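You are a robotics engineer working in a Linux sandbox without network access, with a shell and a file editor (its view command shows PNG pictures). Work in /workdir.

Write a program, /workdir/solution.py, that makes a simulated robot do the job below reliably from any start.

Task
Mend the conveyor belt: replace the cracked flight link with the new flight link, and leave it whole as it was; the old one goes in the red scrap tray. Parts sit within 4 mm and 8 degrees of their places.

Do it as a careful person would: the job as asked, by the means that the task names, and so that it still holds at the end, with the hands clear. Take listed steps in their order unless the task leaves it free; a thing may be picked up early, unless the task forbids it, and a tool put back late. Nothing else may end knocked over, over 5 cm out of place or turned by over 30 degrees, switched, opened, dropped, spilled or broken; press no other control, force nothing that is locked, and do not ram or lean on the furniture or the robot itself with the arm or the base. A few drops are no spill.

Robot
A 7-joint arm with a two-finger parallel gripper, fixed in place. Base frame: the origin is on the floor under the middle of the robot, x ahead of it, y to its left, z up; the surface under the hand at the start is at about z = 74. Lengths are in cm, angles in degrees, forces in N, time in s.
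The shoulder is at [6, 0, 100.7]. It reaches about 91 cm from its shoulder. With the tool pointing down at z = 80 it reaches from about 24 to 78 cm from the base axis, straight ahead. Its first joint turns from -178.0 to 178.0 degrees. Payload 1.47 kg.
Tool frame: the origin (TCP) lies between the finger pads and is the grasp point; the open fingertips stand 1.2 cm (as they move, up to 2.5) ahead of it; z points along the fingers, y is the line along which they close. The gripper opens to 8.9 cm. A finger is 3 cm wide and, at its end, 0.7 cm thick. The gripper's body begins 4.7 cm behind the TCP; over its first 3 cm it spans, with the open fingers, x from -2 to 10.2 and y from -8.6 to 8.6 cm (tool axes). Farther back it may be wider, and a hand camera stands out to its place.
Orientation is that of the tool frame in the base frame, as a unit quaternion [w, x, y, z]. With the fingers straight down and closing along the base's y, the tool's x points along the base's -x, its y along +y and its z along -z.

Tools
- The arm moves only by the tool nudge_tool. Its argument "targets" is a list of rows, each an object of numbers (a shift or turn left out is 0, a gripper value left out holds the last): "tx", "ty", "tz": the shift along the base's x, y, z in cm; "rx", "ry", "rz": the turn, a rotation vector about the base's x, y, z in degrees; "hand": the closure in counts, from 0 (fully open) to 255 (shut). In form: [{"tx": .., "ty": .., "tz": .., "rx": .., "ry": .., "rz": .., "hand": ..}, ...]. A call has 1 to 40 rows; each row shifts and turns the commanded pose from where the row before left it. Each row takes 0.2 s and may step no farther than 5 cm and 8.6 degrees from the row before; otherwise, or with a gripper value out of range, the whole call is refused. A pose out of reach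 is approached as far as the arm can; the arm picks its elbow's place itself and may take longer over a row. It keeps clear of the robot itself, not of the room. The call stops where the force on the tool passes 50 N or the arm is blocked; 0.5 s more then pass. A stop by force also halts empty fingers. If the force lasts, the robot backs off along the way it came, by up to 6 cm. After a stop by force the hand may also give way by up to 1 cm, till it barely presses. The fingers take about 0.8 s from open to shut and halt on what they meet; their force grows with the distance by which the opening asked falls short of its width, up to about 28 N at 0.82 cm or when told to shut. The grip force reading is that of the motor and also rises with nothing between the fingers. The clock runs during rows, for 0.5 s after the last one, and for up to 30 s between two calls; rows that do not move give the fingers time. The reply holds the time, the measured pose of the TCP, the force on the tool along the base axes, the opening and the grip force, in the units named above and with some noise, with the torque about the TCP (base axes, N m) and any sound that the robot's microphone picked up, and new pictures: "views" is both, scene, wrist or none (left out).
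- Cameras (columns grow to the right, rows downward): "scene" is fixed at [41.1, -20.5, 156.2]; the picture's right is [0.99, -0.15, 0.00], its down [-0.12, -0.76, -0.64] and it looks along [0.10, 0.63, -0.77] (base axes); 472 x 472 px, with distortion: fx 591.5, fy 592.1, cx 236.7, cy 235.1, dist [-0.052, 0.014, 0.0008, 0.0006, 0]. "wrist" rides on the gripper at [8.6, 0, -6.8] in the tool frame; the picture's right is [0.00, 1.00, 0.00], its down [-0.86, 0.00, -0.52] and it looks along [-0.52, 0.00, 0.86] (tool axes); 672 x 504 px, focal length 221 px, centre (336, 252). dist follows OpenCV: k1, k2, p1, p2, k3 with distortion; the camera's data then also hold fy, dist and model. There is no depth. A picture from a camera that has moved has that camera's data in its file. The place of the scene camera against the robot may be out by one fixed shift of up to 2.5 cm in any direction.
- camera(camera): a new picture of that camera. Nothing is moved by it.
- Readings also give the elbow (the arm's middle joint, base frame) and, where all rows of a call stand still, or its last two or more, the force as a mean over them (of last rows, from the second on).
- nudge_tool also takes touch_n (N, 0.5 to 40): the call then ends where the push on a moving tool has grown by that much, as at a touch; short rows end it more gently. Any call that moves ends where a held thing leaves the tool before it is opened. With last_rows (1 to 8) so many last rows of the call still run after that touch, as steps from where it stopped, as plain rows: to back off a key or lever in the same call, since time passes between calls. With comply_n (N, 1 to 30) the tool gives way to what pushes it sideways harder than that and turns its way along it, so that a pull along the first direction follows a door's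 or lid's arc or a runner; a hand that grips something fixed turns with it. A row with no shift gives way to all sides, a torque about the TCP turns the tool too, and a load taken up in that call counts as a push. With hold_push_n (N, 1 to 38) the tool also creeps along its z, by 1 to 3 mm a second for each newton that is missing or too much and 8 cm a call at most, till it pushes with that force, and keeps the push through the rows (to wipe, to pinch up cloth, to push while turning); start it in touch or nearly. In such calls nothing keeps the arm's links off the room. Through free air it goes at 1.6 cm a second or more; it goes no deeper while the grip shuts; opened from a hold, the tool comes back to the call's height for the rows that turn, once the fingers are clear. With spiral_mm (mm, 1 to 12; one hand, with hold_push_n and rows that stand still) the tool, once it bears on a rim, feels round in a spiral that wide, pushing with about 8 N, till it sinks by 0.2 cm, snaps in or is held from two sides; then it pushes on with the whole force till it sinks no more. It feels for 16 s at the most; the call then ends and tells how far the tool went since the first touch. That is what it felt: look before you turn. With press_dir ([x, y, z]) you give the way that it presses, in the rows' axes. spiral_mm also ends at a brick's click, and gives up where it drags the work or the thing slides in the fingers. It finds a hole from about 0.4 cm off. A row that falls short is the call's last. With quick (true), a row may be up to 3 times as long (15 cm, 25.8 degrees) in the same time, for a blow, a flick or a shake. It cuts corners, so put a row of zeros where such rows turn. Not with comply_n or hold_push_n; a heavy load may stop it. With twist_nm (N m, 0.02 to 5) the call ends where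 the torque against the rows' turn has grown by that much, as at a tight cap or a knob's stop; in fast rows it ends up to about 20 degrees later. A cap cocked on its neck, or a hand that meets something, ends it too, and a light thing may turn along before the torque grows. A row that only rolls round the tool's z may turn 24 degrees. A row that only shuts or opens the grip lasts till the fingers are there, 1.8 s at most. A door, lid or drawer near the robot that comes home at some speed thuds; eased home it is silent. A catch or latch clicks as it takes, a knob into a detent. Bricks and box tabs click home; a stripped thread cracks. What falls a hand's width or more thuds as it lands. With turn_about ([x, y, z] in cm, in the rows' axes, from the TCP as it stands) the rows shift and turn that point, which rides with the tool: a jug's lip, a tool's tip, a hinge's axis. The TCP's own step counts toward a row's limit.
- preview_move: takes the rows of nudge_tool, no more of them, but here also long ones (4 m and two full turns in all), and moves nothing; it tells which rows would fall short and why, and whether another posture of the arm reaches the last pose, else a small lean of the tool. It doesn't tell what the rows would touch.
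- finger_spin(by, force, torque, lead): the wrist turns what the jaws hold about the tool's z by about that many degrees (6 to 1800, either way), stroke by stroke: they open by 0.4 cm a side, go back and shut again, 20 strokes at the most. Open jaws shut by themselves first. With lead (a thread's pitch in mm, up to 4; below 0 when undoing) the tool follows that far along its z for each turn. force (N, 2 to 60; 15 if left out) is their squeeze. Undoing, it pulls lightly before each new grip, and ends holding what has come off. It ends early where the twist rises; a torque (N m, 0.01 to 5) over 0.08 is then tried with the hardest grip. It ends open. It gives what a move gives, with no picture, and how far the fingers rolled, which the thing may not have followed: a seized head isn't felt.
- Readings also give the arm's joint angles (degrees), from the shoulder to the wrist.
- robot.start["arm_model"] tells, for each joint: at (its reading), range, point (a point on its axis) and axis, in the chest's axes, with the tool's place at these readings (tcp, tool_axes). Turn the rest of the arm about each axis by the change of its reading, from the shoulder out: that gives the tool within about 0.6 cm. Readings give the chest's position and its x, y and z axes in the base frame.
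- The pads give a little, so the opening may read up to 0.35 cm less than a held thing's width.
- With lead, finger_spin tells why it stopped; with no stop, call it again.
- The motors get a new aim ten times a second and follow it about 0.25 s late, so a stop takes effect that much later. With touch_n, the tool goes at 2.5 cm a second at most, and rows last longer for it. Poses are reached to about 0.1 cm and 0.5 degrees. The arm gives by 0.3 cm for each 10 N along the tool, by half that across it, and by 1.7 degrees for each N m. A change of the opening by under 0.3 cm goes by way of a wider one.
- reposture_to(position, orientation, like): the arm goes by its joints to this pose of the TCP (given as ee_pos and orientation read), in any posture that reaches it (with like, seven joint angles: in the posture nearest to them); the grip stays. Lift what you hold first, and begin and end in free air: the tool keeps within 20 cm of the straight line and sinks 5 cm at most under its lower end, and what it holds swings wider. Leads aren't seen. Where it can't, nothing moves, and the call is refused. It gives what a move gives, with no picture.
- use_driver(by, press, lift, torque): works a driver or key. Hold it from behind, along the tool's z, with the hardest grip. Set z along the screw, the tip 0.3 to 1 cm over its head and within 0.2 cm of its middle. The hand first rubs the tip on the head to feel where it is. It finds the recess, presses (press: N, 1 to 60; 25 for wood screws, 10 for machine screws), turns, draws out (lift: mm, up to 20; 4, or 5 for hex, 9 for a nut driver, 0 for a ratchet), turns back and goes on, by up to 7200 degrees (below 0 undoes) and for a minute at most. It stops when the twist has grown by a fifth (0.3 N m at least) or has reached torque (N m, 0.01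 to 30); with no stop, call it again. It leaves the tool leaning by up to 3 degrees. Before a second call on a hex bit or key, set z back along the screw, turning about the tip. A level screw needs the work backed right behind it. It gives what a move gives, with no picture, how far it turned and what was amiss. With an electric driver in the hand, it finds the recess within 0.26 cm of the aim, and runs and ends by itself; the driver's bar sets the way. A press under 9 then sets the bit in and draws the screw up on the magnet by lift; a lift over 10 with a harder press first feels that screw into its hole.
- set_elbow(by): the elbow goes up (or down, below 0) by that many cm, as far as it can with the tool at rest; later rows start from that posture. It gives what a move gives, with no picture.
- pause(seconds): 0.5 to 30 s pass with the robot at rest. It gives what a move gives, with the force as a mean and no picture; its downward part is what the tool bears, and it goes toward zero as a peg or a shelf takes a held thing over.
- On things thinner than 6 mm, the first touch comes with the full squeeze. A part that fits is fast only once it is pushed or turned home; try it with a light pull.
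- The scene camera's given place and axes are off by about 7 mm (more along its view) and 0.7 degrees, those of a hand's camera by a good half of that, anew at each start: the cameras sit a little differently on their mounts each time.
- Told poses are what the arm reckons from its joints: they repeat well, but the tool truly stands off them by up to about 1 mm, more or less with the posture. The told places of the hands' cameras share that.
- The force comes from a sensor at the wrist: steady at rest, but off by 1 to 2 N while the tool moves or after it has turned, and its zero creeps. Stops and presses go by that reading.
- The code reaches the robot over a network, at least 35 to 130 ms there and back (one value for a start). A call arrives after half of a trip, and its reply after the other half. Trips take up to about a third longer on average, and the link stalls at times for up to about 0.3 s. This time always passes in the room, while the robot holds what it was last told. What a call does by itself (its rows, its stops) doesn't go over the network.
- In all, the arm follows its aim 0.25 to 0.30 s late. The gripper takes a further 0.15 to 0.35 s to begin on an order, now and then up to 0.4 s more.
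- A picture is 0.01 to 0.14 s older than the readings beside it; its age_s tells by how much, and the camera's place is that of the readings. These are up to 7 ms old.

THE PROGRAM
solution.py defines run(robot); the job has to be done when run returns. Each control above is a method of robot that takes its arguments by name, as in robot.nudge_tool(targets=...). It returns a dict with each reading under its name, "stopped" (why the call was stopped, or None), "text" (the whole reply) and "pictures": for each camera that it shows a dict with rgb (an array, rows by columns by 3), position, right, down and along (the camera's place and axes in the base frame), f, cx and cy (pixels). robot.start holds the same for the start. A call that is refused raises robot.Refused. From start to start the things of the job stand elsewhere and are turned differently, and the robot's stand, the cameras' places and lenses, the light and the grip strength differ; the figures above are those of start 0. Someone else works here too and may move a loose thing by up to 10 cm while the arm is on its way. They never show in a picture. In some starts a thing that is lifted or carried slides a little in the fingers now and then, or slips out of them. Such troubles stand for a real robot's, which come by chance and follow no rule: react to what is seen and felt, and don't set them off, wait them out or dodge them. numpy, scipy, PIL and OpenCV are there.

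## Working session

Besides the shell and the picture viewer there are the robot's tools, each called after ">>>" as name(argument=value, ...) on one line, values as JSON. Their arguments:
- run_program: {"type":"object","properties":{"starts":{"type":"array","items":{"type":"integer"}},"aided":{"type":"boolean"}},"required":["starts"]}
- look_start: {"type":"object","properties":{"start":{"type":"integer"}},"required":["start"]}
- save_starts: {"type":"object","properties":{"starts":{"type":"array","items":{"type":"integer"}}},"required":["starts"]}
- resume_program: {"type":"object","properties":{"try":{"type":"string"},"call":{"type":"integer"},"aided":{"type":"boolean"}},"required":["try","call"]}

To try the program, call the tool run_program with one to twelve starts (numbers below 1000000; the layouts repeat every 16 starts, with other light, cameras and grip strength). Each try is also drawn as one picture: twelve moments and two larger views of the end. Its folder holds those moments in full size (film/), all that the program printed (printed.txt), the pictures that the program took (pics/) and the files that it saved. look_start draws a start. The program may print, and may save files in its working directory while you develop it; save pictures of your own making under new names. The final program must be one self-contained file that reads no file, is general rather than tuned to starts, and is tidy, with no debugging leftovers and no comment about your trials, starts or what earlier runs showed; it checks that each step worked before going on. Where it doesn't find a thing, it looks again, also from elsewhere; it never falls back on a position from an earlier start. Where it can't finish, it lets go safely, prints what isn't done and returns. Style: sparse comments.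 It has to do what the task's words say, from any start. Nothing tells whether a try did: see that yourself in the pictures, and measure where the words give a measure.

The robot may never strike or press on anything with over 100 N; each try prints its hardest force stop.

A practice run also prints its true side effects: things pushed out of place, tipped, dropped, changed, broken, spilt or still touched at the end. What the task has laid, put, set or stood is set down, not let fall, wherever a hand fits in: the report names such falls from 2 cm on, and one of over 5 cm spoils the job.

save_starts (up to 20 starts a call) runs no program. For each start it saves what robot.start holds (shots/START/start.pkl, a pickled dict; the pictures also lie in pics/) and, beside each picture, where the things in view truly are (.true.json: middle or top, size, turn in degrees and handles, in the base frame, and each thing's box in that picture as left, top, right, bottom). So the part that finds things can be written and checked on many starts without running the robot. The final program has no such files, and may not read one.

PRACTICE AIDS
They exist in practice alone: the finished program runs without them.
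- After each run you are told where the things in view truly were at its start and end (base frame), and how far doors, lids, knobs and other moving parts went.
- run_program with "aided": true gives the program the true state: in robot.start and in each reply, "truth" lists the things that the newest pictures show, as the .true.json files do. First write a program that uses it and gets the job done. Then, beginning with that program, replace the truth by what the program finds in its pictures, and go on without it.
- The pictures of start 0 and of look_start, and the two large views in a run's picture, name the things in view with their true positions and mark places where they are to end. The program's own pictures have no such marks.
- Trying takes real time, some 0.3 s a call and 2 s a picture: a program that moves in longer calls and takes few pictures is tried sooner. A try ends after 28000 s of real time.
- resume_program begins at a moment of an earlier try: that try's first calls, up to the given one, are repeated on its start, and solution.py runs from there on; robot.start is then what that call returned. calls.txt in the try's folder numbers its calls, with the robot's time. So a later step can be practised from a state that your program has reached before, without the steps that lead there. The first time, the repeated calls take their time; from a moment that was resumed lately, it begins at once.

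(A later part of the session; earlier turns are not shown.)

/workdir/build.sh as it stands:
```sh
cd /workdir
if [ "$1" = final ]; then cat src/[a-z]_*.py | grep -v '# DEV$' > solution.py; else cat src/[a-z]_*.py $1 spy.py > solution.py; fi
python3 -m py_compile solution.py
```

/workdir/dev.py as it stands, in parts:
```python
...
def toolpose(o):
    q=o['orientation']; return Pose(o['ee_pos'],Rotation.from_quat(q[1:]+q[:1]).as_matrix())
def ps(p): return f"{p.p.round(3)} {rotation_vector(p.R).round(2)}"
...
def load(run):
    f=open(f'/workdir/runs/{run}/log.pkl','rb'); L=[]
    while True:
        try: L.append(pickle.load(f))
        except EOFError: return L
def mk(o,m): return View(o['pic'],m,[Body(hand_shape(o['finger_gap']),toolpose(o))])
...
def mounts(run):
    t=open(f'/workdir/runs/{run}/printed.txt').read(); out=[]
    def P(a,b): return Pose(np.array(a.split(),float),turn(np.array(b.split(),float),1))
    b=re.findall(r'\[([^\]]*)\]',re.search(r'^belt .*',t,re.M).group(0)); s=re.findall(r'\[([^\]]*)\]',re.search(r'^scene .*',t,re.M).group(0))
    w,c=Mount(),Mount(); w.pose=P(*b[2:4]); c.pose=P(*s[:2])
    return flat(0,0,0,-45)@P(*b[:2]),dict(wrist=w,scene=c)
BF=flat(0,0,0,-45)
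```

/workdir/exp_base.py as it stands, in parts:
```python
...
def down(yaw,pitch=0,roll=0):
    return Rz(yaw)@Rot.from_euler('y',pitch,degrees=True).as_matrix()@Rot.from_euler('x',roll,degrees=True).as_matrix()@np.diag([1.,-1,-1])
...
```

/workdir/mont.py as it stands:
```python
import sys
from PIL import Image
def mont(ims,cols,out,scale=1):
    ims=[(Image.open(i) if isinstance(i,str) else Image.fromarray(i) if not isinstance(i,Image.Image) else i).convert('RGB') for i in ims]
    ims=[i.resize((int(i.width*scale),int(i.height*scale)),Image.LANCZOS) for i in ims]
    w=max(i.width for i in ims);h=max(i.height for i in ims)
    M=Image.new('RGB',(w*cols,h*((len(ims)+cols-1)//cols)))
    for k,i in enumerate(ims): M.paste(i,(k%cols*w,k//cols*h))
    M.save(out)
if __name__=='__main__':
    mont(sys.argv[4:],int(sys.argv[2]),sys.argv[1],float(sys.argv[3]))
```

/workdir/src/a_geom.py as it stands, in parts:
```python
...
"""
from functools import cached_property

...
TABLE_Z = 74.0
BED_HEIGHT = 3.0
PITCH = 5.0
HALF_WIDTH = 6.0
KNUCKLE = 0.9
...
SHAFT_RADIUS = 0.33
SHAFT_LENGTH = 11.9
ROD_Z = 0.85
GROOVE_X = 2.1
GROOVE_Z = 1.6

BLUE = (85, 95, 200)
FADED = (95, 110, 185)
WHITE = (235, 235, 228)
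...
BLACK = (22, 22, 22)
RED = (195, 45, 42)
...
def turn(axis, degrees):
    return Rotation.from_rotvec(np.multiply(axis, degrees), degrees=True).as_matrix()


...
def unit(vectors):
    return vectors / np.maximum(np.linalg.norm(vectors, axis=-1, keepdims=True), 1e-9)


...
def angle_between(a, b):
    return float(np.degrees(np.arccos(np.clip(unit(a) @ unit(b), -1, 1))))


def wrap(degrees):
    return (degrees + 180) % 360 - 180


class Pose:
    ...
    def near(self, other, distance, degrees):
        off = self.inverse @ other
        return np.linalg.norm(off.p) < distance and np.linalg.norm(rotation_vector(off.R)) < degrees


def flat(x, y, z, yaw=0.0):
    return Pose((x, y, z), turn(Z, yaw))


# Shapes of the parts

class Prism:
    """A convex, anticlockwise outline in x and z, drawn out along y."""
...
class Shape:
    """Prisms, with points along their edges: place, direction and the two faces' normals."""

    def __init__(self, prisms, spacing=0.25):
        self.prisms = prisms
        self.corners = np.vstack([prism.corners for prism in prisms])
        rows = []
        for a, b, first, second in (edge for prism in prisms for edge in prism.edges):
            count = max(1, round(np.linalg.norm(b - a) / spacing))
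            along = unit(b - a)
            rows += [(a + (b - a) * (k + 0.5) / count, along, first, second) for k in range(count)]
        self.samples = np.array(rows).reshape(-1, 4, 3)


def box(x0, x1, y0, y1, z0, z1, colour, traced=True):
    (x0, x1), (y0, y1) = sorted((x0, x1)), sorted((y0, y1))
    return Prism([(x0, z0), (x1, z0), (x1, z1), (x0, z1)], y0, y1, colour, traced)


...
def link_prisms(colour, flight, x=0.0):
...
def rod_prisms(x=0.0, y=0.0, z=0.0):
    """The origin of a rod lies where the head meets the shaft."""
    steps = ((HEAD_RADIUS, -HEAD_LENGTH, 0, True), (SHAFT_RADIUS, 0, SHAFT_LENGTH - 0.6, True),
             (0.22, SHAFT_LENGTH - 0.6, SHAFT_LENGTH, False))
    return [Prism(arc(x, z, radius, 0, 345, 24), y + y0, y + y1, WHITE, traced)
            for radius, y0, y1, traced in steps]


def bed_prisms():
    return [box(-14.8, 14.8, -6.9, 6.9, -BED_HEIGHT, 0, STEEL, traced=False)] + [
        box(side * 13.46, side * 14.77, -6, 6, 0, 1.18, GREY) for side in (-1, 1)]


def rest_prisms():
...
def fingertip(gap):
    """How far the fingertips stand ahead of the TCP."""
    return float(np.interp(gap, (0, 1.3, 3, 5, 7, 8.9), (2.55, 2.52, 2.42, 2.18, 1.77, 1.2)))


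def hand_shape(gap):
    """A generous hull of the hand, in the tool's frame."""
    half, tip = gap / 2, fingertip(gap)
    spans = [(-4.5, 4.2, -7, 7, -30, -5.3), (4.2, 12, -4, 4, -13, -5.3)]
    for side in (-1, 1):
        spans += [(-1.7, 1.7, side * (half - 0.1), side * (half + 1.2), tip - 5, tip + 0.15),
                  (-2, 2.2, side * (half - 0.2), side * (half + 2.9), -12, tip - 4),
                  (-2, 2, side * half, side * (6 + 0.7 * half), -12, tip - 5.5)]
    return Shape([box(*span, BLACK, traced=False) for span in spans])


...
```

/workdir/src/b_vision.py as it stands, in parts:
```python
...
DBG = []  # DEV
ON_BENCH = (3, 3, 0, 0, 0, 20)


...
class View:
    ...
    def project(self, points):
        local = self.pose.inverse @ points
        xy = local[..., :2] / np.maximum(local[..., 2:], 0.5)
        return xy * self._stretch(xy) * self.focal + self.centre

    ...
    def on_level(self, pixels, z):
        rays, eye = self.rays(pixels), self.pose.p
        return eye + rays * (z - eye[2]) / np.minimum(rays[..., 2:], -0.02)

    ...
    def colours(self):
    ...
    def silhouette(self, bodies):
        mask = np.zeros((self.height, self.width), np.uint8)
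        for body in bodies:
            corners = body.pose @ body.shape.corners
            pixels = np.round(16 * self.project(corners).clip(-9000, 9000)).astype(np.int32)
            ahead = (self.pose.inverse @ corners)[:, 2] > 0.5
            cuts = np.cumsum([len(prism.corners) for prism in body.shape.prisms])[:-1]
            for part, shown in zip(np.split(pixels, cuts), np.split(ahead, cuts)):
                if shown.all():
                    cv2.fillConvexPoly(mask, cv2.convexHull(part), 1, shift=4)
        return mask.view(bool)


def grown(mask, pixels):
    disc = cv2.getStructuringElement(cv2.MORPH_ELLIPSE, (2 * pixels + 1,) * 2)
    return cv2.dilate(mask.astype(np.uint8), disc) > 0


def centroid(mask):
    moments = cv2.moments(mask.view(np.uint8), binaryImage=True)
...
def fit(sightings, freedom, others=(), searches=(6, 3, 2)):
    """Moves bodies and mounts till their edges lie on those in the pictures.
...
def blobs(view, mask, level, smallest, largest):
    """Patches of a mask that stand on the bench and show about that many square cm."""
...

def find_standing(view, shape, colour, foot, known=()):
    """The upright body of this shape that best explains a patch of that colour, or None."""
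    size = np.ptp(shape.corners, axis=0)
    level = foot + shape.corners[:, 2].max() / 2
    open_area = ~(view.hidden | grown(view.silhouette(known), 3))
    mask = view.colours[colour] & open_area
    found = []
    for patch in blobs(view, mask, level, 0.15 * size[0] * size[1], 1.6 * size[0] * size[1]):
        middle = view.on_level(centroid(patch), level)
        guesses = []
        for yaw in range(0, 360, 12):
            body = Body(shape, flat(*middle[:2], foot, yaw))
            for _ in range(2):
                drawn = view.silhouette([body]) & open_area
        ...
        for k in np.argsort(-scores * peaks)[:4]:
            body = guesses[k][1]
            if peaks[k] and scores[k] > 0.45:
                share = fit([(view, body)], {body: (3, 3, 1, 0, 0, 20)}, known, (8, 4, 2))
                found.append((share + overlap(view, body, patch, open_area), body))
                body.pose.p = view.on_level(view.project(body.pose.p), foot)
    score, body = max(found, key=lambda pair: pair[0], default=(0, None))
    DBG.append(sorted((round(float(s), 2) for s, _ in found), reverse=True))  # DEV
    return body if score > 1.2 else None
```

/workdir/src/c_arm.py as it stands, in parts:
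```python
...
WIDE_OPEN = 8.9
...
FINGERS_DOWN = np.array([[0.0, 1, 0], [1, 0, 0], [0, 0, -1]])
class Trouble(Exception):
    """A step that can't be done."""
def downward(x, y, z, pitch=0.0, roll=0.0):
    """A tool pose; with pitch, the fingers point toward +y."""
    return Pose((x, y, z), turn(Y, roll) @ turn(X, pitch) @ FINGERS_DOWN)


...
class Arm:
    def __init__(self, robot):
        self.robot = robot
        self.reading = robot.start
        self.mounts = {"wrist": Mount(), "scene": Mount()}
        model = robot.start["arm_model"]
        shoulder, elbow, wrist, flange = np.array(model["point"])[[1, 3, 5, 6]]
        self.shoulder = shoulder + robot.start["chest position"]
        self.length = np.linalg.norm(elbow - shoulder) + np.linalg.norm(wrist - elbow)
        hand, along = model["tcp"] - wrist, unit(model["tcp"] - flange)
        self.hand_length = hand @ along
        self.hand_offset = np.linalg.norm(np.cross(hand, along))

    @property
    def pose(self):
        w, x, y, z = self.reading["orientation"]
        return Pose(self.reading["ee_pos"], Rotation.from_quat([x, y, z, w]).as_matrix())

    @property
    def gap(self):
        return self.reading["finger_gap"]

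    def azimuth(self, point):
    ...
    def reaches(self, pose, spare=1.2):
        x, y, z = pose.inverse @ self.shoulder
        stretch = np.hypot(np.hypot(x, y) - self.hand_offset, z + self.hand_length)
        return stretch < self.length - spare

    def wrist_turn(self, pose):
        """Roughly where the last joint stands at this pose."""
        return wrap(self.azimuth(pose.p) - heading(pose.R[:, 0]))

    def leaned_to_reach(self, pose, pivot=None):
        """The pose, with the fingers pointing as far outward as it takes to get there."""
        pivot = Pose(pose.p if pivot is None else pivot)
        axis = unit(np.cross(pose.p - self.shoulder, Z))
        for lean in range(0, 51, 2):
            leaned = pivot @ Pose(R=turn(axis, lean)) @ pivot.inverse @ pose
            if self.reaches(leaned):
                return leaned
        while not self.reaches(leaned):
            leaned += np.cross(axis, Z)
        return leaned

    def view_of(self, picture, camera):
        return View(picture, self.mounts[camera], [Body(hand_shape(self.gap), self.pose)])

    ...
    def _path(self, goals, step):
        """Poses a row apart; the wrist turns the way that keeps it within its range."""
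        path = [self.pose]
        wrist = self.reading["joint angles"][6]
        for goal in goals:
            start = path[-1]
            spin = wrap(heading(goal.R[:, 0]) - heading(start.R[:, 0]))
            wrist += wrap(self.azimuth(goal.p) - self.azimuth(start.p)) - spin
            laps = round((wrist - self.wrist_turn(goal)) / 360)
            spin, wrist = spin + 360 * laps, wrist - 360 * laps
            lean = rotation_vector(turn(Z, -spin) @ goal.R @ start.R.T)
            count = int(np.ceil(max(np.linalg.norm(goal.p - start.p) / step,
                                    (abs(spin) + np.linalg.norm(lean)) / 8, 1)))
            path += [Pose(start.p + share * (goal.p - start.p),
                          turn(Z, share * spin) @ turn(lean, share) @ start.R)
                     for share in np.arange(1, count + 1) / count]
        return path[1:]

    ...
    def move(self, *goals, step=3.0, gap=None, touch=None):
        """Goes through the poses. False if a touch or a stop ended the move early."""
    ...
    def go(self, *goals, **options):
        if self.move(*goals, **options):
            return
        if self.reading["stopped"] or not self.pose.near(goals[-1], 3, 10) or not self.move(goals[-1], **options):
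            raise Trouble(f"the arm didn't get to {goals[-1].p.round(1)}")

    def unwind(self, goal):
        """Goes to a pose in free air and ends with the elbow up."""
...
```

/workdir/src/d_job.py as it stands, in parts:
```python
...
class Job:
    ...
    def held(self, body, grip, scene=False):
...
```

```bash
cd /workdir
cp src/d_job.py old_d_job.py && python3 - <<'E'
s=open('src/a_geom.py').read()
s=s.replace('''    def __init__(self, prisms, spacing=0.25):
        self.prisms = prisms
''','''    def __init__(self, prisms, colour, spacing=0.25):
        self.prisms, self.colour = prisms, colour
''')
s=s.replace('''    @property
    def inverse(self):''','''    def __sub__(self, shift):
        return Pose(self.p - shift, self.R)

    @property
    def inverse(self):''')
i=s.index('def hand_shape')
s=s[:i]+'''@cache
def hand_shape(gap, margin=0.0):
    """The hull of the hand, in the tool's frame."""
    half, tip = gap / 2, fingertip(gap)
    spans = [(-4.3, 4, -6.8, 6.8, -30, -5.4), (4, 11.5, -3.8, 3.8, -13, -5.4)]
    for side in (-1, 1):
        spans += [(-1.5, 1.5, side * half, side * (half + 0.9), tip - 5, tip),
                  (-1.8, 2, side * half, side * (half + 2.7), -12, tip - 4.1),
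                  (-1.8, 1.8, side * half, side * (5.8 + 0.7 * half), -12, tip - 5.6)]
    spans = np.sort(np.reshape(spans, (-1, 3, 2))) + (-margin, margin)
    return Shape([box(*span.ravel(), BLACK, traced=not margin) for span in spans], "dark", 0.7)


BED = Shape(bed_prisms(), "white")
CHAIN = Shape([prism for k in range(-2, 3)
               for prism in link_prisms(BLUE if k else FADED, k == 0, k * PITCH)], "blue", 0.4)
BELT = Shape(BED.prisms + CHAIN.prisms + [rod_prisms(k * PITCH, -HALF_WIDTH, ROD_Z)[0]
                                          for k in (-1.5, -0.5, 0.5, 1.5)], "blue", 0.4)
FLAT_LINK = Shape(link_prisms(BLUE, False), "blue")
NEW_LINK = Shape(link_prisms(BLUE, True), "blue")
OLD_LINK = Shape(link_prisms(FADED, True), "blue")
ROD = Shape(rod_prisms(), "white", 0.15)
REST = Shape(rest_prisms(), "dark")
TRAY = Shape([Prism([(-6, 0), (6, 0), (6.5, 4), (-6.5, 4)], -9.35, 9.35, RED)], "red", 0.5)
# The room behind the belt where the leaflet may stand, with x pointing away from the belt.
LEAFLET_ROOM = Shape([Prism([(10, -3), (45, -3), (45, 24), (24, 24)], -35, 27, WHITE, False)],
                     "white")


class Body:
    def __init__(self, shape, pose, name=""):
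        self.shape, self.pose, self.name = shape, pose, name

    @property
    def corners(self):
        return self.pose @ self.shape.corners

    def depth(self, points):
        """How deep the deepest of the points lies inside; below 0 if all are outside."""
        local = self.pose.inverse @ np.atleast_2d(points)
        return max((prism.offsets - local @ prism.normals.T).min(1).max()
                   for prism in self.shape.prisms)


'''
s=s.replace("from functools import cached_property","from functools import cache, cached_property\nfrom itertools import product")
s=s.replace('''    return Pose((x, y, z), turn(Z, yaw))
''','''    return Pose((x, y, z), turn(Z, yaw))


def turn_about(point, axis, degrees):
    return Pose(point, turn(axis, degrees)) @ Pose(point).inverse
''')
open('src/a_geom.py','w').write(s)

s=open('src/b_vision.py').read()
s=s.replace("ON_BENCH = (3, 3, 0, 0, 0, 20)\n","")
s=s.replace("def find_standing(view, shape, colour, foot, known=()):","def find_standing(view, shape, foot, known=()):")
s=s.replace('"""The upright body of this shape that best explains a patch of that colour, or None."""','"""The upright pose of this shape that best explains a patch of its colour, or None."""')
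s=s.replace("mask = view.colours[colour] & open_area","mask = view.colours[shape.colour] & open_area")
s=s.replace("return body if score > 1.2 else None","return body.pose if score > 1.2 else None")
s=s.replace("corners = body.pose @ body.shape.corners\n            pixels","corners = body.corners\n            pixels")
s=s.replace('''        return mask.view(bool)
''','''        return mask.view(bool)

    def unexplained(self, colour, known):
        """Where the colour shows though none of the bodies, listed from below, has it there."""
        expected = np.zeros_like(self.hidden)
        for body in known:
            expected[self.silhouette([body])] = body.shape.colour == colour
        return self.colours[colour] & ~grown(expected, 3) & ~self.hidden
''')
s+='''def mismatch(view, body, known):
    """The area in and around a body that has the wrong colour, as a share of its own."""
    drawn = view.silhouette([body])
    excused = grown(view.colours[body.shape.colour], 2) | view.hidden | view.silhouette(known)
    extra = view.unexplained(body.shape.colour, known) & grown(drawn, 10) & ~grown(drawn, 2)
    return min(np.count_nonzero(drawn & ~excused | extra) / max(np.count_nonzero(drawn), 1), 0.6)


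def match(views, body, freedom, known, searches=(8, 4, 2)):
    """Fits a body to the views and rates the result, up to 1."""
    share = fit([(view, body) for view in views], {body: freedom}, known, searches)
    wrong = np.mean([mismatch(view, body, known) for view in views])
    DBG.append((round(share, 2), round(float(wrong), 2)))  # DEV
    return share - wrong


def rough_poses(views, shape, floor, known, count=8):
    """Poses, at any tilt, in which the shape covers unexplained patches of its colour."""
    def distance(mask, limit):
        return np.minimum(cv2.distanceTransform((~mask).view(np.uint8), cv2.DIST_L2, 3), limit)

    def cost(places, turns):
        points = places[:, None] + probes @ turns.transpose(0, 2, 1)
        total = 10 * (floor - points[..., 2].min(1)).clip(0)
        for view, chart in zip(views, charts):
            pixels = view.project(points).astype(np.float32)
            total += cv2.remap(chart, pixels, None, cv2.INTER_LINEAR, borderValue=6).mean(1)
        return total

    random = np.random.default_rng(0)
    middle = shape.samples[:, 0].mean(0)
    probes = random.choice(shape.samples[:, 0], 90, replace=False) - middle
    area = np.ptp(shape.corners, axis=0)[:2].prod()
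    charts, seeds = [], []
    for view in views:
        spare = np.zeros_like(view.hidden)
        for patch in blobs(view, view.unexplained(shape.colour, known), floor + 2,
                           0.03 * area, 2.5 * area):
            spare |= patch
            pixels = random.choice(np.argwhere(patch)[:, ::-1], 300)
            seeds.append(view.on_level(pixels, floor + random.uniform(0, 9, (300, 1))))
        charts.append(distance(view.colours[shape.colour] | view.hidden, 10)
                      + distance(spare, 1) + 0.1 * distance(spare, 40))
    if not seeds:
        return []

    places = random.choice(np.vstack(seeds), 6000) + random.normal(0, 1.5, (6000, 3))
    tilts = random.normal(0, (10, 60, 0), (6000, 3)) * random.integers(0, 3, (6000, 1))
    turns = turn(Z, random.uniform(0, 360, (6000, 1))) @ turn(tilts, 1)
    costs = cost(places, turns)
    for stride, size in zip(np.geomspace(1.2, 0.05, 120), np.geomspace(1500, 150, 120)):
        keep = np.argsort(costs)[:int(size)]
        places, turns, costs = places[keep], turns[keep], costs[keep]
        moved = places + random.normal(0, stride, places.shape)
        turned = turn(random.normal(0, 12 * stride, places.shape), 1) @ turns
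        tried = cost(moved, turned)
        better = tried < costs
        places[better], turns[better], costs[better] = moved[better], turned[better], tried[better]

    poses = []
    for k in np.argsort(costs):
        pose = Pose(places[k], turns[k])
        if len(poses) < count and not any(pose.near(other, 1.5, 25) for other in poses):
            poses += [pose, pose @ flat(0, 0, 0, 180)]
    return [pose @ Pose(-middle) for pose in poses]


'''
open('src/b_vision.py','w').write(s)

s=open('src/c_arm.py').read()
s=s.replace('''        wrist = self.reading["joint angles"][6]
''','''        wrist = self.reading["joint angles"][6]
        wrist += wrap(self.wrist_turn(self.pose) - wrist)
''')
s=s.replace('''            laps = round((wrist - self.wrist_turn(goal)) / 360)
            spin, wrist = spin + 360 * laps, wrist - 360 * laps
''','''            if abs(wrist) > 186:
                spin, wrist = spin + 360 * np.sign(wrist), wrap(wrist)
''')
s=s.replace('''    def leaned_to_reach(self, pose, pivot=None):
        """The pose, with the fingers pointing as far outward as it takes to get there."""
        pivot = Pose(pose.p if pivot is None else pivot)
''','''    def leaned_to_reach(self, pose):
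        """The pose, with the fingers pointing as far outward as it takes to get there."""
''')
s=s.replace("leaned = pivot @ Pose(R=turn(axis, lean)) @ pivot.inverse @ pose","leaned = turn_about(pose.p, axis, lean) @ pose")
s=s.replace("[Body(hand_shape(self.gap), self.pose)])","[Body(hand_shape(self.gap, 0.2), self.pose)])")
s=s.replace('''        if self.move(*goals, **options):
            return
        if self.reading["stopped"] or not self.pose.near(goals[-1], 3, 10) or not self.move(goals[-1], **options):
            raise Trouble(f"the arm didn't get to {goals[-1].p.round(1)}")
''','''        """Like move, but the arm has to arrive."""
        arrived = self.move(*goals, **options)
        if not arrived and not self.reading["stopped"] and self.pose.near(goals[-1], 3, 10):
            arrived = self.move(goals[-1], **options)
        if not arrived:
            raise Trouble(self.reading["stopped"] or "a place is out of reach")
''')
open('src/c_arm.py','w').write(s)
E
cat > src/d_bench.py <<'E'
# Finding and handling things

FLIGHT_GRIP = downward(0, 0, 4.8)
ROD_GRIP = downward(0, -1.7, 1.85)
BACK = Pose((0, 0, -4))
EMPTY_HEIGHT = 13.5
ON_ITS_BASE = (1, 1, 0.03, 0.2, 0.2, 10)
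ANY_WAY = (1, 1, 1, 10, 10, 10)


def link_grasps():
    """Cost, how the link tips as the fingers shut, and the tool's pose on the link."""
    for flip, shift, pitch, roll in product((0, 180), (0, -2, 2), range(-40, 41, 8),
                                            range(-36, 37, 6)):
        tipped = turn_about((np.sign(roll) * PITCH / 2, 0, KNUCKLE), Y, roll)
        tipped -= X * (tipped @ (0, 0, 4))[0]
        grip = downward(0, shift, FLIGHT_GRIP.p[2] + 0.015 * abs(pitch), pitch)
        cost = 1.5 * abs(roll) + 0.5 * abs(pitch) + 8 * abs(shift) + 0.1 * flip
        yield cost, tipped, flat(0, 0, 0, flip) @ grip
    for side, flip, shift, pitch in product((-1, 1), (0, 180), (0, -2.4, 2.4), (0, -25, 25)):
        edge = Pose((side * 3.3, shift, KNUCKLE), turn(Y, side * 90) @ turn(Z, flip))
        cost = 60 + 0.5 * abs(pitch) + 4 * abs(shift) + 0.01 * flip
        yield cost, Pose(), edge @ downward(0, 0, 0, pitch)


def rod_grasps():
    for y, z, pitch, roll in product((-1.7, -2.3, -0.7, 5), (1.85, 2), range(-30, 31, 10),
                                     range(-30, 31, 15)):
        grip = turn_about(y * Y, X, pitch) @ downward(0, y, z)
        cost = 6 * abs(y - ROD_GRIP.p[1]) + z + abs(pitch) + 0.5 * abs(roll)
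        yield cost, Pose(R=turn(Y, roll)), grip


def unrolled(pose):
    """The pose of a rod, turned about its axis so that x is level."""
    along = pose.R[:, 1]
    across = unit(np.cross(along, Z))
    return Pose(pose.p, np.column_stack([across, along, np.cross(across, along)]))


class Workplace:
    """Knows where the things on the bench are, and takes them up and sets them down."""

    def __init__(self, robot):
        self.arm = Arm(robot)
        self.level = TABLE_Z
        self.held = self.grip = None
        self.bed = Body(BED, None)
        self.tray = Body(TRAY, None, "scrap tray")
        self.rest = Body(REST, None, "rod rest")
        self.rods = {k: Body(ROD, None, "hinge rod") for k in (-3, -1, 1, 3)}
        self.flats = {k: Body(FLAT_LINK, None) for k in (-2, -1, 1, 2)}
        self.old = Body(OLD_LINK, None, "cracked link")
        self.new = Body(NEW_LINK, None, "new link")

    @property
    def belt(self):
        return self.bed.pose

    def others(self, body=None):
        bodies = (self.bed, self.tray, self.rest, *self.rods.values(), *self.flats.values(),
                  self.old, self.new)
        return [other for other in bodies if other is not body and other.pose]

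    def look(self):
        if self.held:
            self.held.pose = self.arm.pose @ self.grip.inverse
        return self.arm.look()

    def spot_belt(self):
        arm, foot = self.arm, self.level + BED_HEIGHT
        start = arm.pose
        for swing in (0, 25, -25, 50, -50, -90):
            arm.go(turn_about(arm.shoulder, Z, swing) @ start)
            for camera in ("scene", "wrist"):
                pose = find_standing(arm.look(camera), CHAIN, foot)
                if pose:
                    arm.unwind(arm.leaned_to_reach(pose @ downward(0, -13, 19, 15)))
                    pose = find_standing(arm.look(), CHAIN, foot)
                    if pose:
                        return pose
        raise Trouble("the belt isn't to be seen")

    def measure_belt(self):
        """Finds the belt and how the hand's camera sits, from five views and a touch."""
        arm, mount = self.arm, self.arm.mounts["wrist"]
        belt = Body(BELT, self.spot_belt())
        sightings = [(arm.look(), belt)]
        for yaw, *place in ((60, -4, 11, 10), (-60, -4, 11, 10), (0, -10, 8, 25), (0, -5, 10, 0)):
            arm.go(arm.leaned_to_reach(belt.pose @ flat(0, 0, 0, yaw) @ downward(0, *place)))
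            sightings.append((arm.look(), belt))
        freedom = {mount: (0.5, 0.5, 1, 1, 1, 1), belt: (1, 1, 0.5, 0, 0, 2)}
        if fit(sightings, freedom, searches=(10, 6, 3, 2)) < 0.55:
            raise Trouble("the belt doesn't look as it should")

        top = belt.pose @ downward(PITCH, -4, 2 * KNUCKLE + fingertip(0) - TOUCH_OVERRUN)
        arm.go(top + 5 * Z, top + 1.5 * Z, gap=0)
        if arm.move(top - Z, step=0.1, touch=1.5):
            raise Trouble("the belt isn't to be felt")
        belt.pose += Z * (arm.pose.p[2] - top.p[2])
        share = fit(sightings, {**freedom, belt: (1, 1, 0, 0, 0, 2)})
        print('belt', ps(belt.pose), round(share, 2), ps(mount.pose, 0))  # DEV
        return belt

    def survey(self):
        arm, belt = self.arm, self.measure_belt()
        self.bed.pose = self.old.pose = belt.pose
        self.level = belt.pose.p[2] - BED_HEIGHT
        for k, link in self.flats.items():
            link.pose = belt.pose @ flat(k * PITCH, 0, 0)
        for k, rod in self.rods.items():
            rod.pose = belt.pose @ flat(k * PITCH / 2, -HALF_WIDTH, ROD_Z)

        scene = arm.first_view
        seen = find_standing(scene, CHAIN, belt.pose.p[2])
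        if seen:
            scene.mount.pose += (belt.pose.p - seen.p) @ scene.pose.R
            fit([(scene, belt)], {scene.mount: (2, 2, 3, 1, 1, 1)})
        print('scene', ps(scene.mount.pose, 0))  # DEV
        for body in (self.tray, self.rest, self.new):
            body.pose = find_standing(scene, body.shape, self.level, [belt])
            if not body.pose:
                self.search(body)
            self.settle(body)

    def settle(self, body):
        """Of the poses that look alike, keeps the plain one."""
        pose = body.pose
        if body.shape is ROD:
            body.pose = unrolled(pose)
        elif body in (self.tray, self.rest):
            turned = 180 * (pose.R[:, 1] @ self.belt.R[:, 1] < 0)
            body.pose = flat(*pose.p[:2], self.level, pose.yaw + turned)
        elif pose.tilt < 4 and abs(pose.p[2] - self.level) < 0.4:
            body.pose = flat(*pose.p[:2], self.level, pose.yaw)

    def adopt(self, body, guesses, views, freedom, least):
        """Takes the guess that fits the views best as the body's pose, if it fits well enough."""
        best, score = None, least
        for guess in guesses:
            trial = Body(body.shape, guess)
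            rating = match(views, trial, freedom, self.others(body))
            if rating > score:
                best, score = trial.pose, rating
        print('adopt', body.name, sorted(DBG[-len(guesses):], key=lambda d: d[1] - d[0])[:3], best and ps(best))  # DEV
        body.pose = best or body.pose
        return best is not None

    def track(self, body):
        return self.adopt(body, [body.pose], [self.look()], ON_ITS_BASE, 0.45)

    def search(self, body):
        """Looks for a thing from above: where it last was, then along the bench."""
        stations = [(x, -7, 24, 20) for x in (-25, 0, 25)]
        guesses = []
        if body.pose:
            stations.insert(0, ((self.belt.inverse @ body.pose.p)[0], -12, 17, 15))
            guesses = [body.pose @ flat(0, y, 0) for y in (0, -1.5, 1.5)]
        for x, *rest in stations:
            views = []
            for shift in (-11, 0, 11):
                self.travel(self.arm.leaned_to_reach(self.belt @ downward(x + shift, *rest)),
                            gap=None if self.held else WIDE_OPEN)
                views.append(self.look())
            rough = rough_poses(views, body.shape, self.level, self.others(body))
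            if self.adopt(body, guesses + rough, views, ANY_WAY, 0.45):
                self.settle(body)
                return
        raise Trouble(f"the {body.name} isn't to be seen")

    def travel(self, goal, height=EMPTY_HEIGHT, **options):
        """Goes up, across and down, and turns only well in front of the leaflet."""
        arm, ends = self.arm, []
        for pose in (arm.pose, goal):
            raised = pose + Z * max(0, self.level + height - pose.p[2])
            behind = max(0, (self.belt.inverse @ pose.p)[1] - 1)
            ends.append((raised, raised - behind * self.belt.R[:, 1]))
        arm.go(*ends[0], *ends[1][::-1], goal, **options)

    def approach(self, body, hover, **options):
        """Goes to hover() and looks, till the thing is seen to be under the hand."""
        for _ in range(5):
            self.travel(hover(), **options)
            if not self.track(body):
                self.search(body)
            elif hover().near(self.arm.pose, 2.5, 12):
                return
        raise Trouble(f"the {body.name} isn't where it was seen")

    def intrusion(self, pose, gap, obstacles):
        """How deep the hand would reach into the bench or these things."""
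        points = pose @ hand_shape(gap).samples[:, 0]
        leaflet = Body(LEAFLET_ROOM, self.belt @ flat(0, 0, 0, 90))
        low = points[points[:, 2] <= max(self.level + 10, points[:, 2].min())]
        return max(self.level + 0.1 - low[:, 2].min(), 0.3 * leaflet.depth(points),
                   *(body.depth(low) for body in obstacles))

    def choose_grasp(self, body, gap):
        """The tool's pose for the plainest grasp that has room, and its pose on the thing."""
        options = []
        grasps = rod_grasps() if body.shape is ROD else link_grasps()
        for cost, tipped, grip in sorted(grasps, key=lambda option: option[0]):
            grasp = body.pose @ tipped @ grip
            if grasp.tilt > 125 and self.arm.reaches(grasp) and self.arm.reaches(grasp @ BACK):
                intrusion = self.intrusion(grasp, gap, self.others(body))
                options.append((intrusion + 0.003 * cost, grasp, grip))
                if intrusion < 0.05 or len(options) > 150:
                    break
        if not options:
            raise Trouble(f"the {body.name} is out of reach")
        return min(options, key=lambda option: option[0])[1:]

    def take(self, body):
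        arm, gap = self.arm, 2.4 if body.shape is ROD else 3.6
        self.approach(body, lambda: self.choose_grasp(body, gap)[0] @ BACK + Z, gap=gap)
        grasp, grip = self.choose_grasp(body, gap)
        print('grasp', body.name, ps(body.pose.inverse @ grasp @ Pose(R=FINGERS_DOWN), 0))  # DEV
        arm.go(grasp @ BACK)
        arm.move(grasp @ Pose((0, 0, -3.3)), grasp, step=0.5, touch=4)
        if not arm.pose.near(grasp, 0.5, 3):
            raise Trouble(f"something is in the way of the {body.name}")
        arm.grip()
        if not LEAST_GAP < arm.gap < 2.1:
            raise Trouble(f"the fingers missed the {body.name}")
        self.held, self.grip = body, grip

    def seen_grip(self):
        """The tool's pose on the held thing, as the hand's camera shows it."""
        arm, body, view = self.arm, self.held, self.look()
        if arm.gap < LEAST_GAP:
            raise Trouble(f"the {body.name} has slipped out")
        if body.shape is ROD:
            slides = [turn_about(1.85 * Z, Y, droop) for droop in (0, 7, -7, -14, -24)]
            freedom = (0.1, 1, 0.3, 5, 0, 0.3)
        else:
            slides = [Pose((x, 0, z)) for x in (0, -0.6, 0.6) for z in (0, 0.7, 1.4)]
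            slides += [turn_about(Z, Y, swing) + 0.4 * Z for swing in (-16, -8, 8, 16)]
            freedom = (0.5, 1, 1, 5, 0.5, 0.5)
        guesses = [arm.pose @ slide @ self.grip.inverse for slide in slides]
        if not self.adopt(body, guesses, [view], freedom, 0.3):
            raise Trouble(f"the {body.name} sits askew in the fingers")
        print('held', ps(body.pose.inverse @ arm.pose @ Pose(R=FINGERS_DOWN), 0))  # DEV
        return body.pose.inverse @ arm.pose

    def release(self, play=1.2):
        arm = self.arm
        if self.held:
            self.held.pose, self.held = arm.pose @ self.grip.inverse, None
        arm.grip(min(arm.gap + play, WIDE_OPEN))
        arm.move(arm.pose @ BACK, step=1.5)

    def let_go(self):
        """Sets down whatever the hand holds, right below it, and draws back."""
        arm = self.arm
        if self.held and arm.gap > LEAST_GAP:
            arm.move(arm.pose - Z * (arm.pose.p[2] - self.level - 2), step=0.3, touch=2.5)
        self.release()

    def stand_afresh(self):
        """Stands the held link on free bench where it can be taken straight from above."""
        def room(pose):
            return -max(body.depth(pose.p) for body in others)

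        def suits(spot):
            tools = spot @ leaning @ self.grip, spot @ FLIGHT_GRIP
            return room(spot) > 8 and all(
                arm.reaches(tool, 2) and self.intrusion(tool, 3.6, others) < 0.05 for tool in tools)

        arm, link, others = self.arm, self.held, self.others(self.held)
        here = arm.pose @ self.grip.inverse
        fingers = self.grip.R[:, 2]
        leaning = Pose(R=turn(unit(np.cross(Z, fingers)), max(0, angle_between(fingers, -Z) - 42)))
        leaning -= Z * (leaning @ link.shape.corners)[:, 2].min()
        spots = [flat(*self.belt @ (x, y, -BED_HEIGHT), here.yaw + yaw)
                 for yaw in (0, 90, -90, 180) for x in range(-42, 20, 3) for y in range(-18, 1, 3)]
        spots.sort(key=lambda spot: np.linalg.norm(spot.p - here.p)
                   + 0.03 * abs(wrap(spot.yaw - here.yaw)))
        spot = next(filter(suits, spots), None)
        if not spot:
            raise Trouble("there is no free place on the bench")
        print('spot', ps(spot))  # DEV
        goal = spot @ leaning @ self.grip
        clear = min(room(Pose(p)) for p in np.linspace(here.p, spot.p, 8)) > 7
        lift = Z * (2 if clear else LINK_CARRY)
        raised = arm.pose + np.maximum(lift + Z * (self.level - link.corners[:, 2].min()), 0)
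        arm.go(raised, raised + (spot.p - here.p) * (1, 1, 0), goal + lift, goal + 1.5 * Z, step=2)
        arm.move(goal - 0.8 * Z, step=0.25, touch=2)
        self.release(3)


E
cat > src/e_job.py <<'E'
# The job

TRIES = 5
# Where to feel for a hole that isn't met at once: sideways and upward.
PROBES = ((0, 0), (0, 0.3), (0, -0.3), (0.3, 0), (-0.3, 0), (0, 0.6))


class Repair(Workplace):
    def measure_links(self, *more):
        """Looks at the links on the bed, which shift a little as they are worked on."""
        self.travel(self.belt @ downward(0, -4, 9), gap=WIDE_OPEN)
        view, bodies = self.look(), [*self.flats.values(), *more]
        share = fit([(view, body) for body in bodies],
                    {body: (0.3, 0.3, 0, 0, 0, 2) for body in bodies}, self.others(), (8, 4, 2))
        print('links', round(share, 2), *[np.r_[(self.belt.inverse @ b.pose).p[:2], (self.belt.inverse @ b.pose).yaw].round(2) for b in bodies])  # DEV
        if share < 0.6:
            raise Trouble("the links don't lie as they should")
        return view

    def hinge(self, side):
        """The pose of a rod that is home in the left (-1) or right (1) hinge of the middle link."""
        mouth = self.flats[side].pose @ (-side * PITCH / 2, -HALF_WIDTH, KNUCKLE)
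        if side < 0 and self.new.pose.near(self.belt, 1, 8):
            mouth = self.new.pose @ (-PITCH / 2, -HALF_WIDTH, KNUCKLE)
        return Pose(mouth, self.belt.R)

    def stickout(self, side):
        """How far a rod stands out of its hinge, or None if it isn't in there."""
        rod = self.rods[side]
        pose = self.arm.pose @ self.grip.inverse if rod is self.held else rod.pose
        x, y, z = self.hinge(side).inverse @ pose.p
        in_line = np.hypot(x, z) < 0.6 - 0.08 * y and pose.R[:, 1] @ self.belt.R[:, 1] > 0.98
        return -y if in_line and -SHAFT_LENGTH < y < 1 else None

    def groove(self, side):
        return self.rest.pose @ flat(side * GROOVE_X, -4.9, GROOVE_Z + SHAFT_RADIUS)

    def parked(self, side):
        return self.rods[side].pose.near(self.groove(side), 1.2, 5)

    def lay_on_rest(self, side):
        arm, rod = self.arm, self.rods[side]
        self.approach(self.rest, lambda: self.groove(side) @ self.grip + 2.6 * Z, height=ROD_CARRY)
        seen = self.seen_grip()
        if not seen.near(self.grip, 0.8, 8):
            self.grip = seen
        goal = self.groove(side) @ self.grip
        arm.move(goal + 2.3 * Z, goal, step=0.3, touch=3)
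        if arm.gap < LEAST_GAP:
            raise Trouble("the hinge rod has slipped out")
        self.release()
        if not (self.adopt(rod, [self.groove(side)], [self.look()], ON_ITS_BASE, 0.45)
                and self.parked(side)):
            raise Trouble("the hinge rod doesn't lie on the rest")

    def park_rod(self, side):
        arm, out = self.arm, -self.belt.R[:, 1]
        self.take(self.rods[side])
        start, stickout = arm.pose, self.stickout(side)
        if stickout is None:
            arm.go(start + Z * max(3, self.level + 9 - start.p[2]), step=1)
        elif not arm.move(start + (SHAFT_LENGTH + 2.6 - stickout) * out, step=0.5, touch=15):
            self.release()
            raise Trouble("the hinge rod didn't come out")
        self.lay_on_rest(side)

    def take_link(self, link):
        """Lifts a link, held upright by the middle of its flight."""
        for _ in range(3):
            self.take(link)
            self.arm.go(self.arm.pose + 2.8 * Z, step=0.5, touch=20)
            self.grip = self.seen_grip()
            if self.grip.near(FLIGHT_GRIP, 1.2, 4):
                return
            self.stand_afresh()
        raise Trouble(f"the {link.name} can't be taken upright")

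    def scrapped(self):
        x, y, z = (self.tray.pose.inverse @ self.old.corners).T
        return abs(x).max() < 6.5 and abs(y).max() < 9.4 and z.min() < 1.2

    def scrap_link(self):
        def goal():
            return arm.leaned_to_reach(self.tray.pose @ flat(-0.7, -0.7, TRAY_FLOOR) @ self.grip)

        arm = self.arm
        if self.scrapped():
            return
        self.take_link(self.old)
        arm.go(arm.pose + Z * max(0, self.level + LINK_CARRY - self.old.pose.p[2]))
        self.approach(self.tray, lambda: goal() + 4.8 * Z, height=0)
        self.grip = self.seen_grip()
        arm.move(goal() + 4.3 * Z, goal() - 0.6 * Z, step=0.3, touch=2)
        self.release()
        if not (self.track(self.old) and self.scrapped()):
            raise Trouble("the cracked link doesn't lie in the tray")

    def lower_link(self, seat):
        """Lowers the held link between its neighbours. True if it gets down to the bed."""
        def height():
            return (arm.pose @ self.grip.inverse).p[2] - seat.p[2]

        arm, goal = self.arm, seat @ self.grip
        arm.go(goal + 3.2 * Z, goal + 3.2 * Z, goal + 2.5 * Z, step=0.5)
        arm.move(goal + 2.4 * Z, goal - 0.3 * Z, step=0.15, touch=2.5)
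        print('PECK', ps(seat.inverse @ arm.pose @ self.grip.inverse, 0))  # DEV
        if height() > 0.3:
            self.grip = self.seen_grip()
        if height() > 0.3:
            # Knuckle rests on knuckle: rub round under a light push till they mesh.
            circle = [(0, 0), (0.05, 0.3), (0.15, 0), (0, -0.3), (-0.15, 0), (0, 0)]
            arm.go(*(seat @ flat(x, y, height() - 0.2) @ self.grip for x, y in circle), step=0.08)
            arm.move(seat @ self.grip - 0.3 * Z, step=0.15, touch=5)
            print('RUB', ps(seat.inverse @ arm.pose @ self.grip.inverse, 0))  # DEV
        return height() <= 0.3

    def seat_link(self):
        arm = self.arm
        if self.new.pose.near(self.belt, 0.35, 3):
            return
        if np.linalg.norm(self.new.pose.p - self.belt.p) < 16:
            self.take_link(self.new)
            self.stand_afresh()
        self.measure_links()
        left, right = (self.flats[side].pose @ (-side * PITCH / 2 * X) for side in (-1, 1))
        seat = flat(*(left + right) / 2, self.belt.yaw)
        self.take_link(self.new)
        for shift in (-0.04, 0.06, -0.14):
            self.travel(seat @ self.grip + (LINK_CARRY - BED_HEIGHT) * Z,
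                        height=LINK_CARRY + self.grip.p[2])
            self.grip = self.seen_grip()
            if self.grip.near(FLIGHT_GRIP, 2, 8) and self.lower_link(seat @ flat(0, shift, 0)):
                break
        else:
            self.stand_afresh()
            raise Trouble("the new link doesn't go between its neighbours")
        self.release()
        self.new.pose = seat
        self.check_link()

    def check_link(self):
        view = self.measure_links(self.new)
        if not (self.adopt(self.new, [self.new.pose], [view], (0.1, 0.1, 0, 0, 0, 1), 0.45)
                and self.new.pose.near(self.belt, 0.4, 3)):
            raise Trouble("the new link doesn't lie in its place")

    def enter_hinge(self, side):
        """Brings the tip of the held rod into the hinge. True if it went in."""
        def at(x, back, z):
            return self.hinge(side) @ flat(x, -SHAFT_LENGTH - back, z) @ self.grip

        arm = self.arm
        self.travel(at(0, 2.7, 2), height=ROD_CARRY)
        # Dabbing the tip on the rim of the bed lifts a drooping rod back to level.
        dab = ((0.35, 2), (0.35, 2), (0.35, -0.6), (0.35, -0.6), (0.35, -0.6), (0.35, 0), (1.3, 0))
        if not self.seen_grip().near(self.grip, 0.8, 8):
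            return False
        arm.go(*(at(0, back, z) for back, z in dab), step=0.35)
        if not self.seen_grip().near(self.grip, 0.8, 5):
            return False
        for x, z in PROBES:
            arm.go(at(x, 1.3, z), at(x, 0.7, z), step=0.3)
            if arm.move(at(x, 0.5, z), at(x, -1.3, z), step=0.3, touch=2.5):
                return True
            print('PROBE', x, z, self.stickout(side))  # DEV
        arm.go(at(0, 2.7, 0), step=0.5)
        return False

    def push_home(self, side):
        """Pushes the held rod through the knuckles, easing it round where it catches."""
        arm, hinge = self.arm, self.hinge(side)
        for x, z in PROBES:
            stickout = -(hinge.inverse @ arm.pose @ self.grip.inverse).p[1]
            aside = hinge @ flat(x / 3, 0, z / 3)
            if x or z:
                arm.go(aside @ flat(0, -stickout - 0.6, 0) @ self.grip, step=0.3)
            arm.move(aside @ flat(0, 0.2, 0) @ self.grip, step=0.35, touch=7)
            if arm.gap < LEAST_GAP:
                raise Trouble("the hinge rod has slipped out")
            print('PUSH', ps(hinge.inverse @ arm.pose @ self.grip.inverse, 0))  # DEV
            if (hinge.inverse @ arm.pose @ self.grip.inverse).p[1] > -0.2:
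                return

    def thread_rod(self, side):
        arm, rod = self.arm, self.rods[side]
        if self.stickout(side) is None and not self.parked(side):
            self.park_rod(side)
        self.take(rod)
        if self.stickout(side) is None and not self.enter_hinge(side):
            self.lay_on_rest(side)
            raise Trouble("the hinge rod didn't find its hole")
        self.push_home(side)
        if (self.stickout(side) or 0) > SHAFT_LENGTH / 2:
            arm.go(self.hinge(side) @ flat(0, -SHAFT_LENGTH - 2.7, 0) @ self.grip, step=0.5)
            self.lay_on_rest(side)
            self.check_link()
            raise Trouble("the hinge rod sticks")
        self.release()
        self.check_link()
        if not self.adopt(rod, [rod.pose], [self.look()], (0.1, 1, 0, 0, 0, 0.5), 0.45):
            raise Trouble("the head of the hinge rod isn't to be seen")
        print('HOME', self.stickout(side))  # DEV
        if not rod.pose.near(self.hinge(side), 0.25, 4):
            raise Trouble("the hinge rod isn't home")

    def persist(self, step, body):
        """Tries a step till it holds, looking for its part anew after each mishap."""
        for attempt in range(TRIES):
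            try:
                if attempt and body:
                    self.search(body)
                return step()
            except (Trouble, self.arm.robot.Refused) as trouble:
                print('MISHAP', trouble)  # DEV
                self.let_go()
                if attempt == TRIES - 1:
                    raise


def run(robot):
    job = Repair(robot)
    steps = [
        ("find the belt and its parts", job.survey, None),
        ("draw the left hinge rod", lambda: job.park_rod(-1), job.rods[-1]),
        ("draw the right hinge rod", lambda: job.park_rod(1), job.rods[1]),
        ("put the cracked link in the scrap tray", job.scrap_link, job.old),
        ("set the new link in the belt", job.seat_link, job.new),
        ("push the right hinge rod home", lambda: job.thread_rod(1), job.rods[1]),
        ("push the left hinge rod home", lambda: job.thread_rod(-1), job.rods[-1]),
    ]
    try:
        while steps:
            print('STEP', steps[0][0])  # DEV
            job.persist(*steps[0][1:])
            del steps[0]
        print("The belt is mended.")
    except (Trouble, robot.Refused) as trouble:
        print(f"Stopped: {trouble}. Not done: {'; '.join(name for name, *_ in steps)}.")
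    job.arm.move(job.arm.pose + 8 * Z)
E
python3 - <<'E'
s=open('/workdir/src/d_bench.py').read()
s=s.replace("EMPTY_HEIGHT = 13.5\n","EMPTY_HEIGHT = 13.5\nROD_CARRY = 6.4\nLINK_CARRY = 6.3\nLEAST_GAP = 0.35\nTOUCH_OVERRUN = 0.12\n")
open('/workdir/src/d_bench.py','w').write(s)
s=open('/workdir/src/a_geom.py').read()
s=s.replace("GROOVE_Z = 1.6\n","GROOVE_Z = 1.6\nTRAY_FLOOR = 0.4\n")
open('/workdir/src/a_geom.py','w').write(s)
s=open('/workdir/src/c_arm.py').read()
s=s.replace('''        model = robot.start["arm_model"]''','''        self.first_view = self.view_of(robot.start["pictures"]["scene"], "scene")
        model = robot.start["arm_model"]''')
open('/workdir/src/c_arm.py','w').write(s)
E
sed -i 's/hand_shape(o\[.finger_gap.\])/hand_shape(o["finger_gap"],0.2)/' dev.py; ./build.sh; python3 --version; wc -l solution.py
```

```text
Python 3.13.15
1552 solution.py
```

```bash
cd /workdir && rm src/d_job.py && ./build.sh && cat > t1.py <<'E'
from dev import *
belt,M=mounts('010_start9'); L=load('010_start9')
known=[Body(BED,belt),Body(TRAY,belt@flat(29,-5,-3)),Body(REST,belt@flat(-17,-16,-3))]+[Body(FLAT_LINK,belt@flat(5*k,0,0)) for k in(-2,-1,1,2)]
views=[mk(L[k],M[L[k]['cam']]) for k in (27,28,29)]
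t=time.time(); R=rough_poses(views,NEW_LINK,74,known); print(time.time()-t)
for r in R:
    b=Body(NEW_LINK,r); t=time.time(); m=match(views,b,ANY_WAY,known); print(ps(BF.inverse@r),'->',ps(BF.inverse@b.pose),DBG[-1],round(time.time()-t,2))
t=time.time(); R=rough_poses(views,ROD,74,known); print(time.time()-t)
for r in R:
    b=Body(ROD,r); t=time.time(); m=match(views,b,ANY_WAY,known); print(ps(BF.inverse@unrolled(r)),'->',ps(BF.inverse@unrolled(b.pose)),DBG[-1],round(time.time()-t,2))
belt,M=mounts('010_start1'); L=load('010_start1')
known=[Body(BED,belt)]+[Body(FLAT_LINK,belt@flat(5*k,0,0)) for k in(-2,-1,1,2)]
v=mk(L[27],M['wrist']); T=toolpose(L[27])
for sl in [Pose((x, 0, z)) for x in (0, -0.6, 0.6) for z in (0, 0.7, 1.4)]+[turn_about(Z, Y, swing) + 0.4 * Z for swing in (-16, -8, 8, 16)]:
    b=Body(NEW_LINK,T@sl@downward(0,0,5).inverse); t=time.time(); match([v],b,(0.5, 1, 1, 5, 0.5, 0.5),known); print(ps(b.pose.inverse@T@Pose(R=FINGERS_DOWN)),DBG[-1],round(time.time()-t,2))
E
python3 t1.py
```

```text
2.1901092529296875
[-11.493  65.758  74.23 ] [ -2.24  -3.56 -68.78] -> [-11.493  65.876  73.988] [  0.33   0.16 -66.95] (0.88, 0.01) 0.09
[-11.709  66.316  74.189] [ -3.94   2.48 111.14] -> [-11.64   66.295  73.995] [ -1.82   0.56 106.57] (0.2, 0.22) 0.08
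[-11.957  67.536  77.523] [114.15 -72.29  63.39] -> [-12.096  67.273  77.412] [119.31 -78.7   55.3 ] (0.28, 0.1) 0.08
[-12.094  67.819  77.012] [ 67.4  106.42 -38.27] -> [-12.039  68.152  76.855] [ 70.83 102.55 -39.09] (0.22, 0.14) 0.08
[-10.606  67.834  77.947] [ 86.49  91.01 -24.71] -> [-10.651  67.909  78.038] [ 83.79  92.47 -28.81] (0.24, 0.18) 0.07
[-10.68  67.46  78.41] [103.84 -98.69  71.28] -> [-10.725  67.409  78.878] [109.2  -96.45  66.09] (0.15, 0.2) 0.07
[-10.203  64.424  77.499] [-108.97   75.72   62.36] -> [-10.554  64.464  77.688] [-111.34   79.79   60.42] (0.21, 0.16) 0.07
[-10.31   64.707  78.017] [ -71.46 -102.83  -41.49] -> [-10.389  65.098  78.248] [ -73.27 -109.98  -32.24] (0.24, 0.2) 0.07
2.1744778156280518
[-5.059 39.911 76.264] [-2.23  0.01 -0.37] -> [-4.993 40.128 75.993] [ 0.57 -0.   -0.29] (0.93, 0.0) 0.07
[-5.001 49.035 75.908] [  0.01   3.5  179.6 ] -> [-4.987 49.415 75.969] [   0.01   -1.87 -179.67] (0.73, 0.01) 0.08
[-5.086 40.338 75.981] [ 1.61 -0.02 -1.63] -> [-4.995 40.128 75.998] [ 0.52 -0.   -0.29] (0.93, 0.0) 0.07
[-4.826 49.463 76.237] [ -0.04  -2.51 178.35] -> [-4.99  49.435 75.955] [   0.01   -2.12 -179.63] (0.73, 0.02) 0.08
[-5.    39.931 76.186] [-0.6  -0.    0.65] -> [-4.994 40.138 75.981] [ 0.65 -0.   -0.29] (0.92, 0.0) 0.08
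[-5.104 49.062 76.09 ] [   0.01   -0.94 -179.34] -> [-4.987 49.398 75.967] [   0.     -1.83 -179.68] (0.74, 0.01) 0.08
[-5.228 39.129 76.202] [-1.55  0.03 -2.43] -> [-4.99  40.117 75.99 ] [ 0.61 -0.   -0.28] (0.93, 0.0) 0.07
[-4.841 48.249 75.954] [  0.05   2.41 177.55] -> [-4.947 49.296 76.067] [ -0.    -0.03 179.82] (0.7, 0.01) 0.07
[-0.072 -0.209  5.857] [-0.61  0.15 -0.11] (0.53, 0.0) 0.05
[-0.09  -0.234  5.932] [-0.18 -0.03 -0.05] (0.58, 0.0) 0.03
[-0.084 -0.226  5.967] [-0.19 -0.19 -0.02] (0.53, 0.0) 0.03
[0.307 0.59  4.82 ] [-4.44  0.    0.15] (0.12, 0.04) 0.03
[-0.253  0.793  6.322] [-1.78  0.06 -0.5 ] (0.17, 0.04) 0.03
[-0.027  0.639  5.89 ] [-5.03  0.1   0.02] (0.14, 0.03) 0.03
[-0.083 -0.238  5.922] [-0.17  0.05 -0.08] (0.57, 0.0) 0.03
[-0.05  -0.229  5.951] [-0.2   0.06 -0.15] (0.54, 0.0) 0.03
[-0.068 -0.389  5.679] [-2.46 -0.2  -0.87] (0.34, 0.0) 0.03
[-0.212  1.045  6.148] [ 2.5   0.08 -0.11] (0.18, 0.06) 0.03
[-0.083 -0.192  5.496] [ 8.01 -0.09  0.24] (0.26, 0.05) 0.03
[-0.081 -0.233  5.921] [-0.23  0.08 -0.06] (0.57, 0.0) 0.03
[-0.069 -0.192  5.898] [-0.77  0.15 -0.08] (0.54, 0.0) 0.03
```

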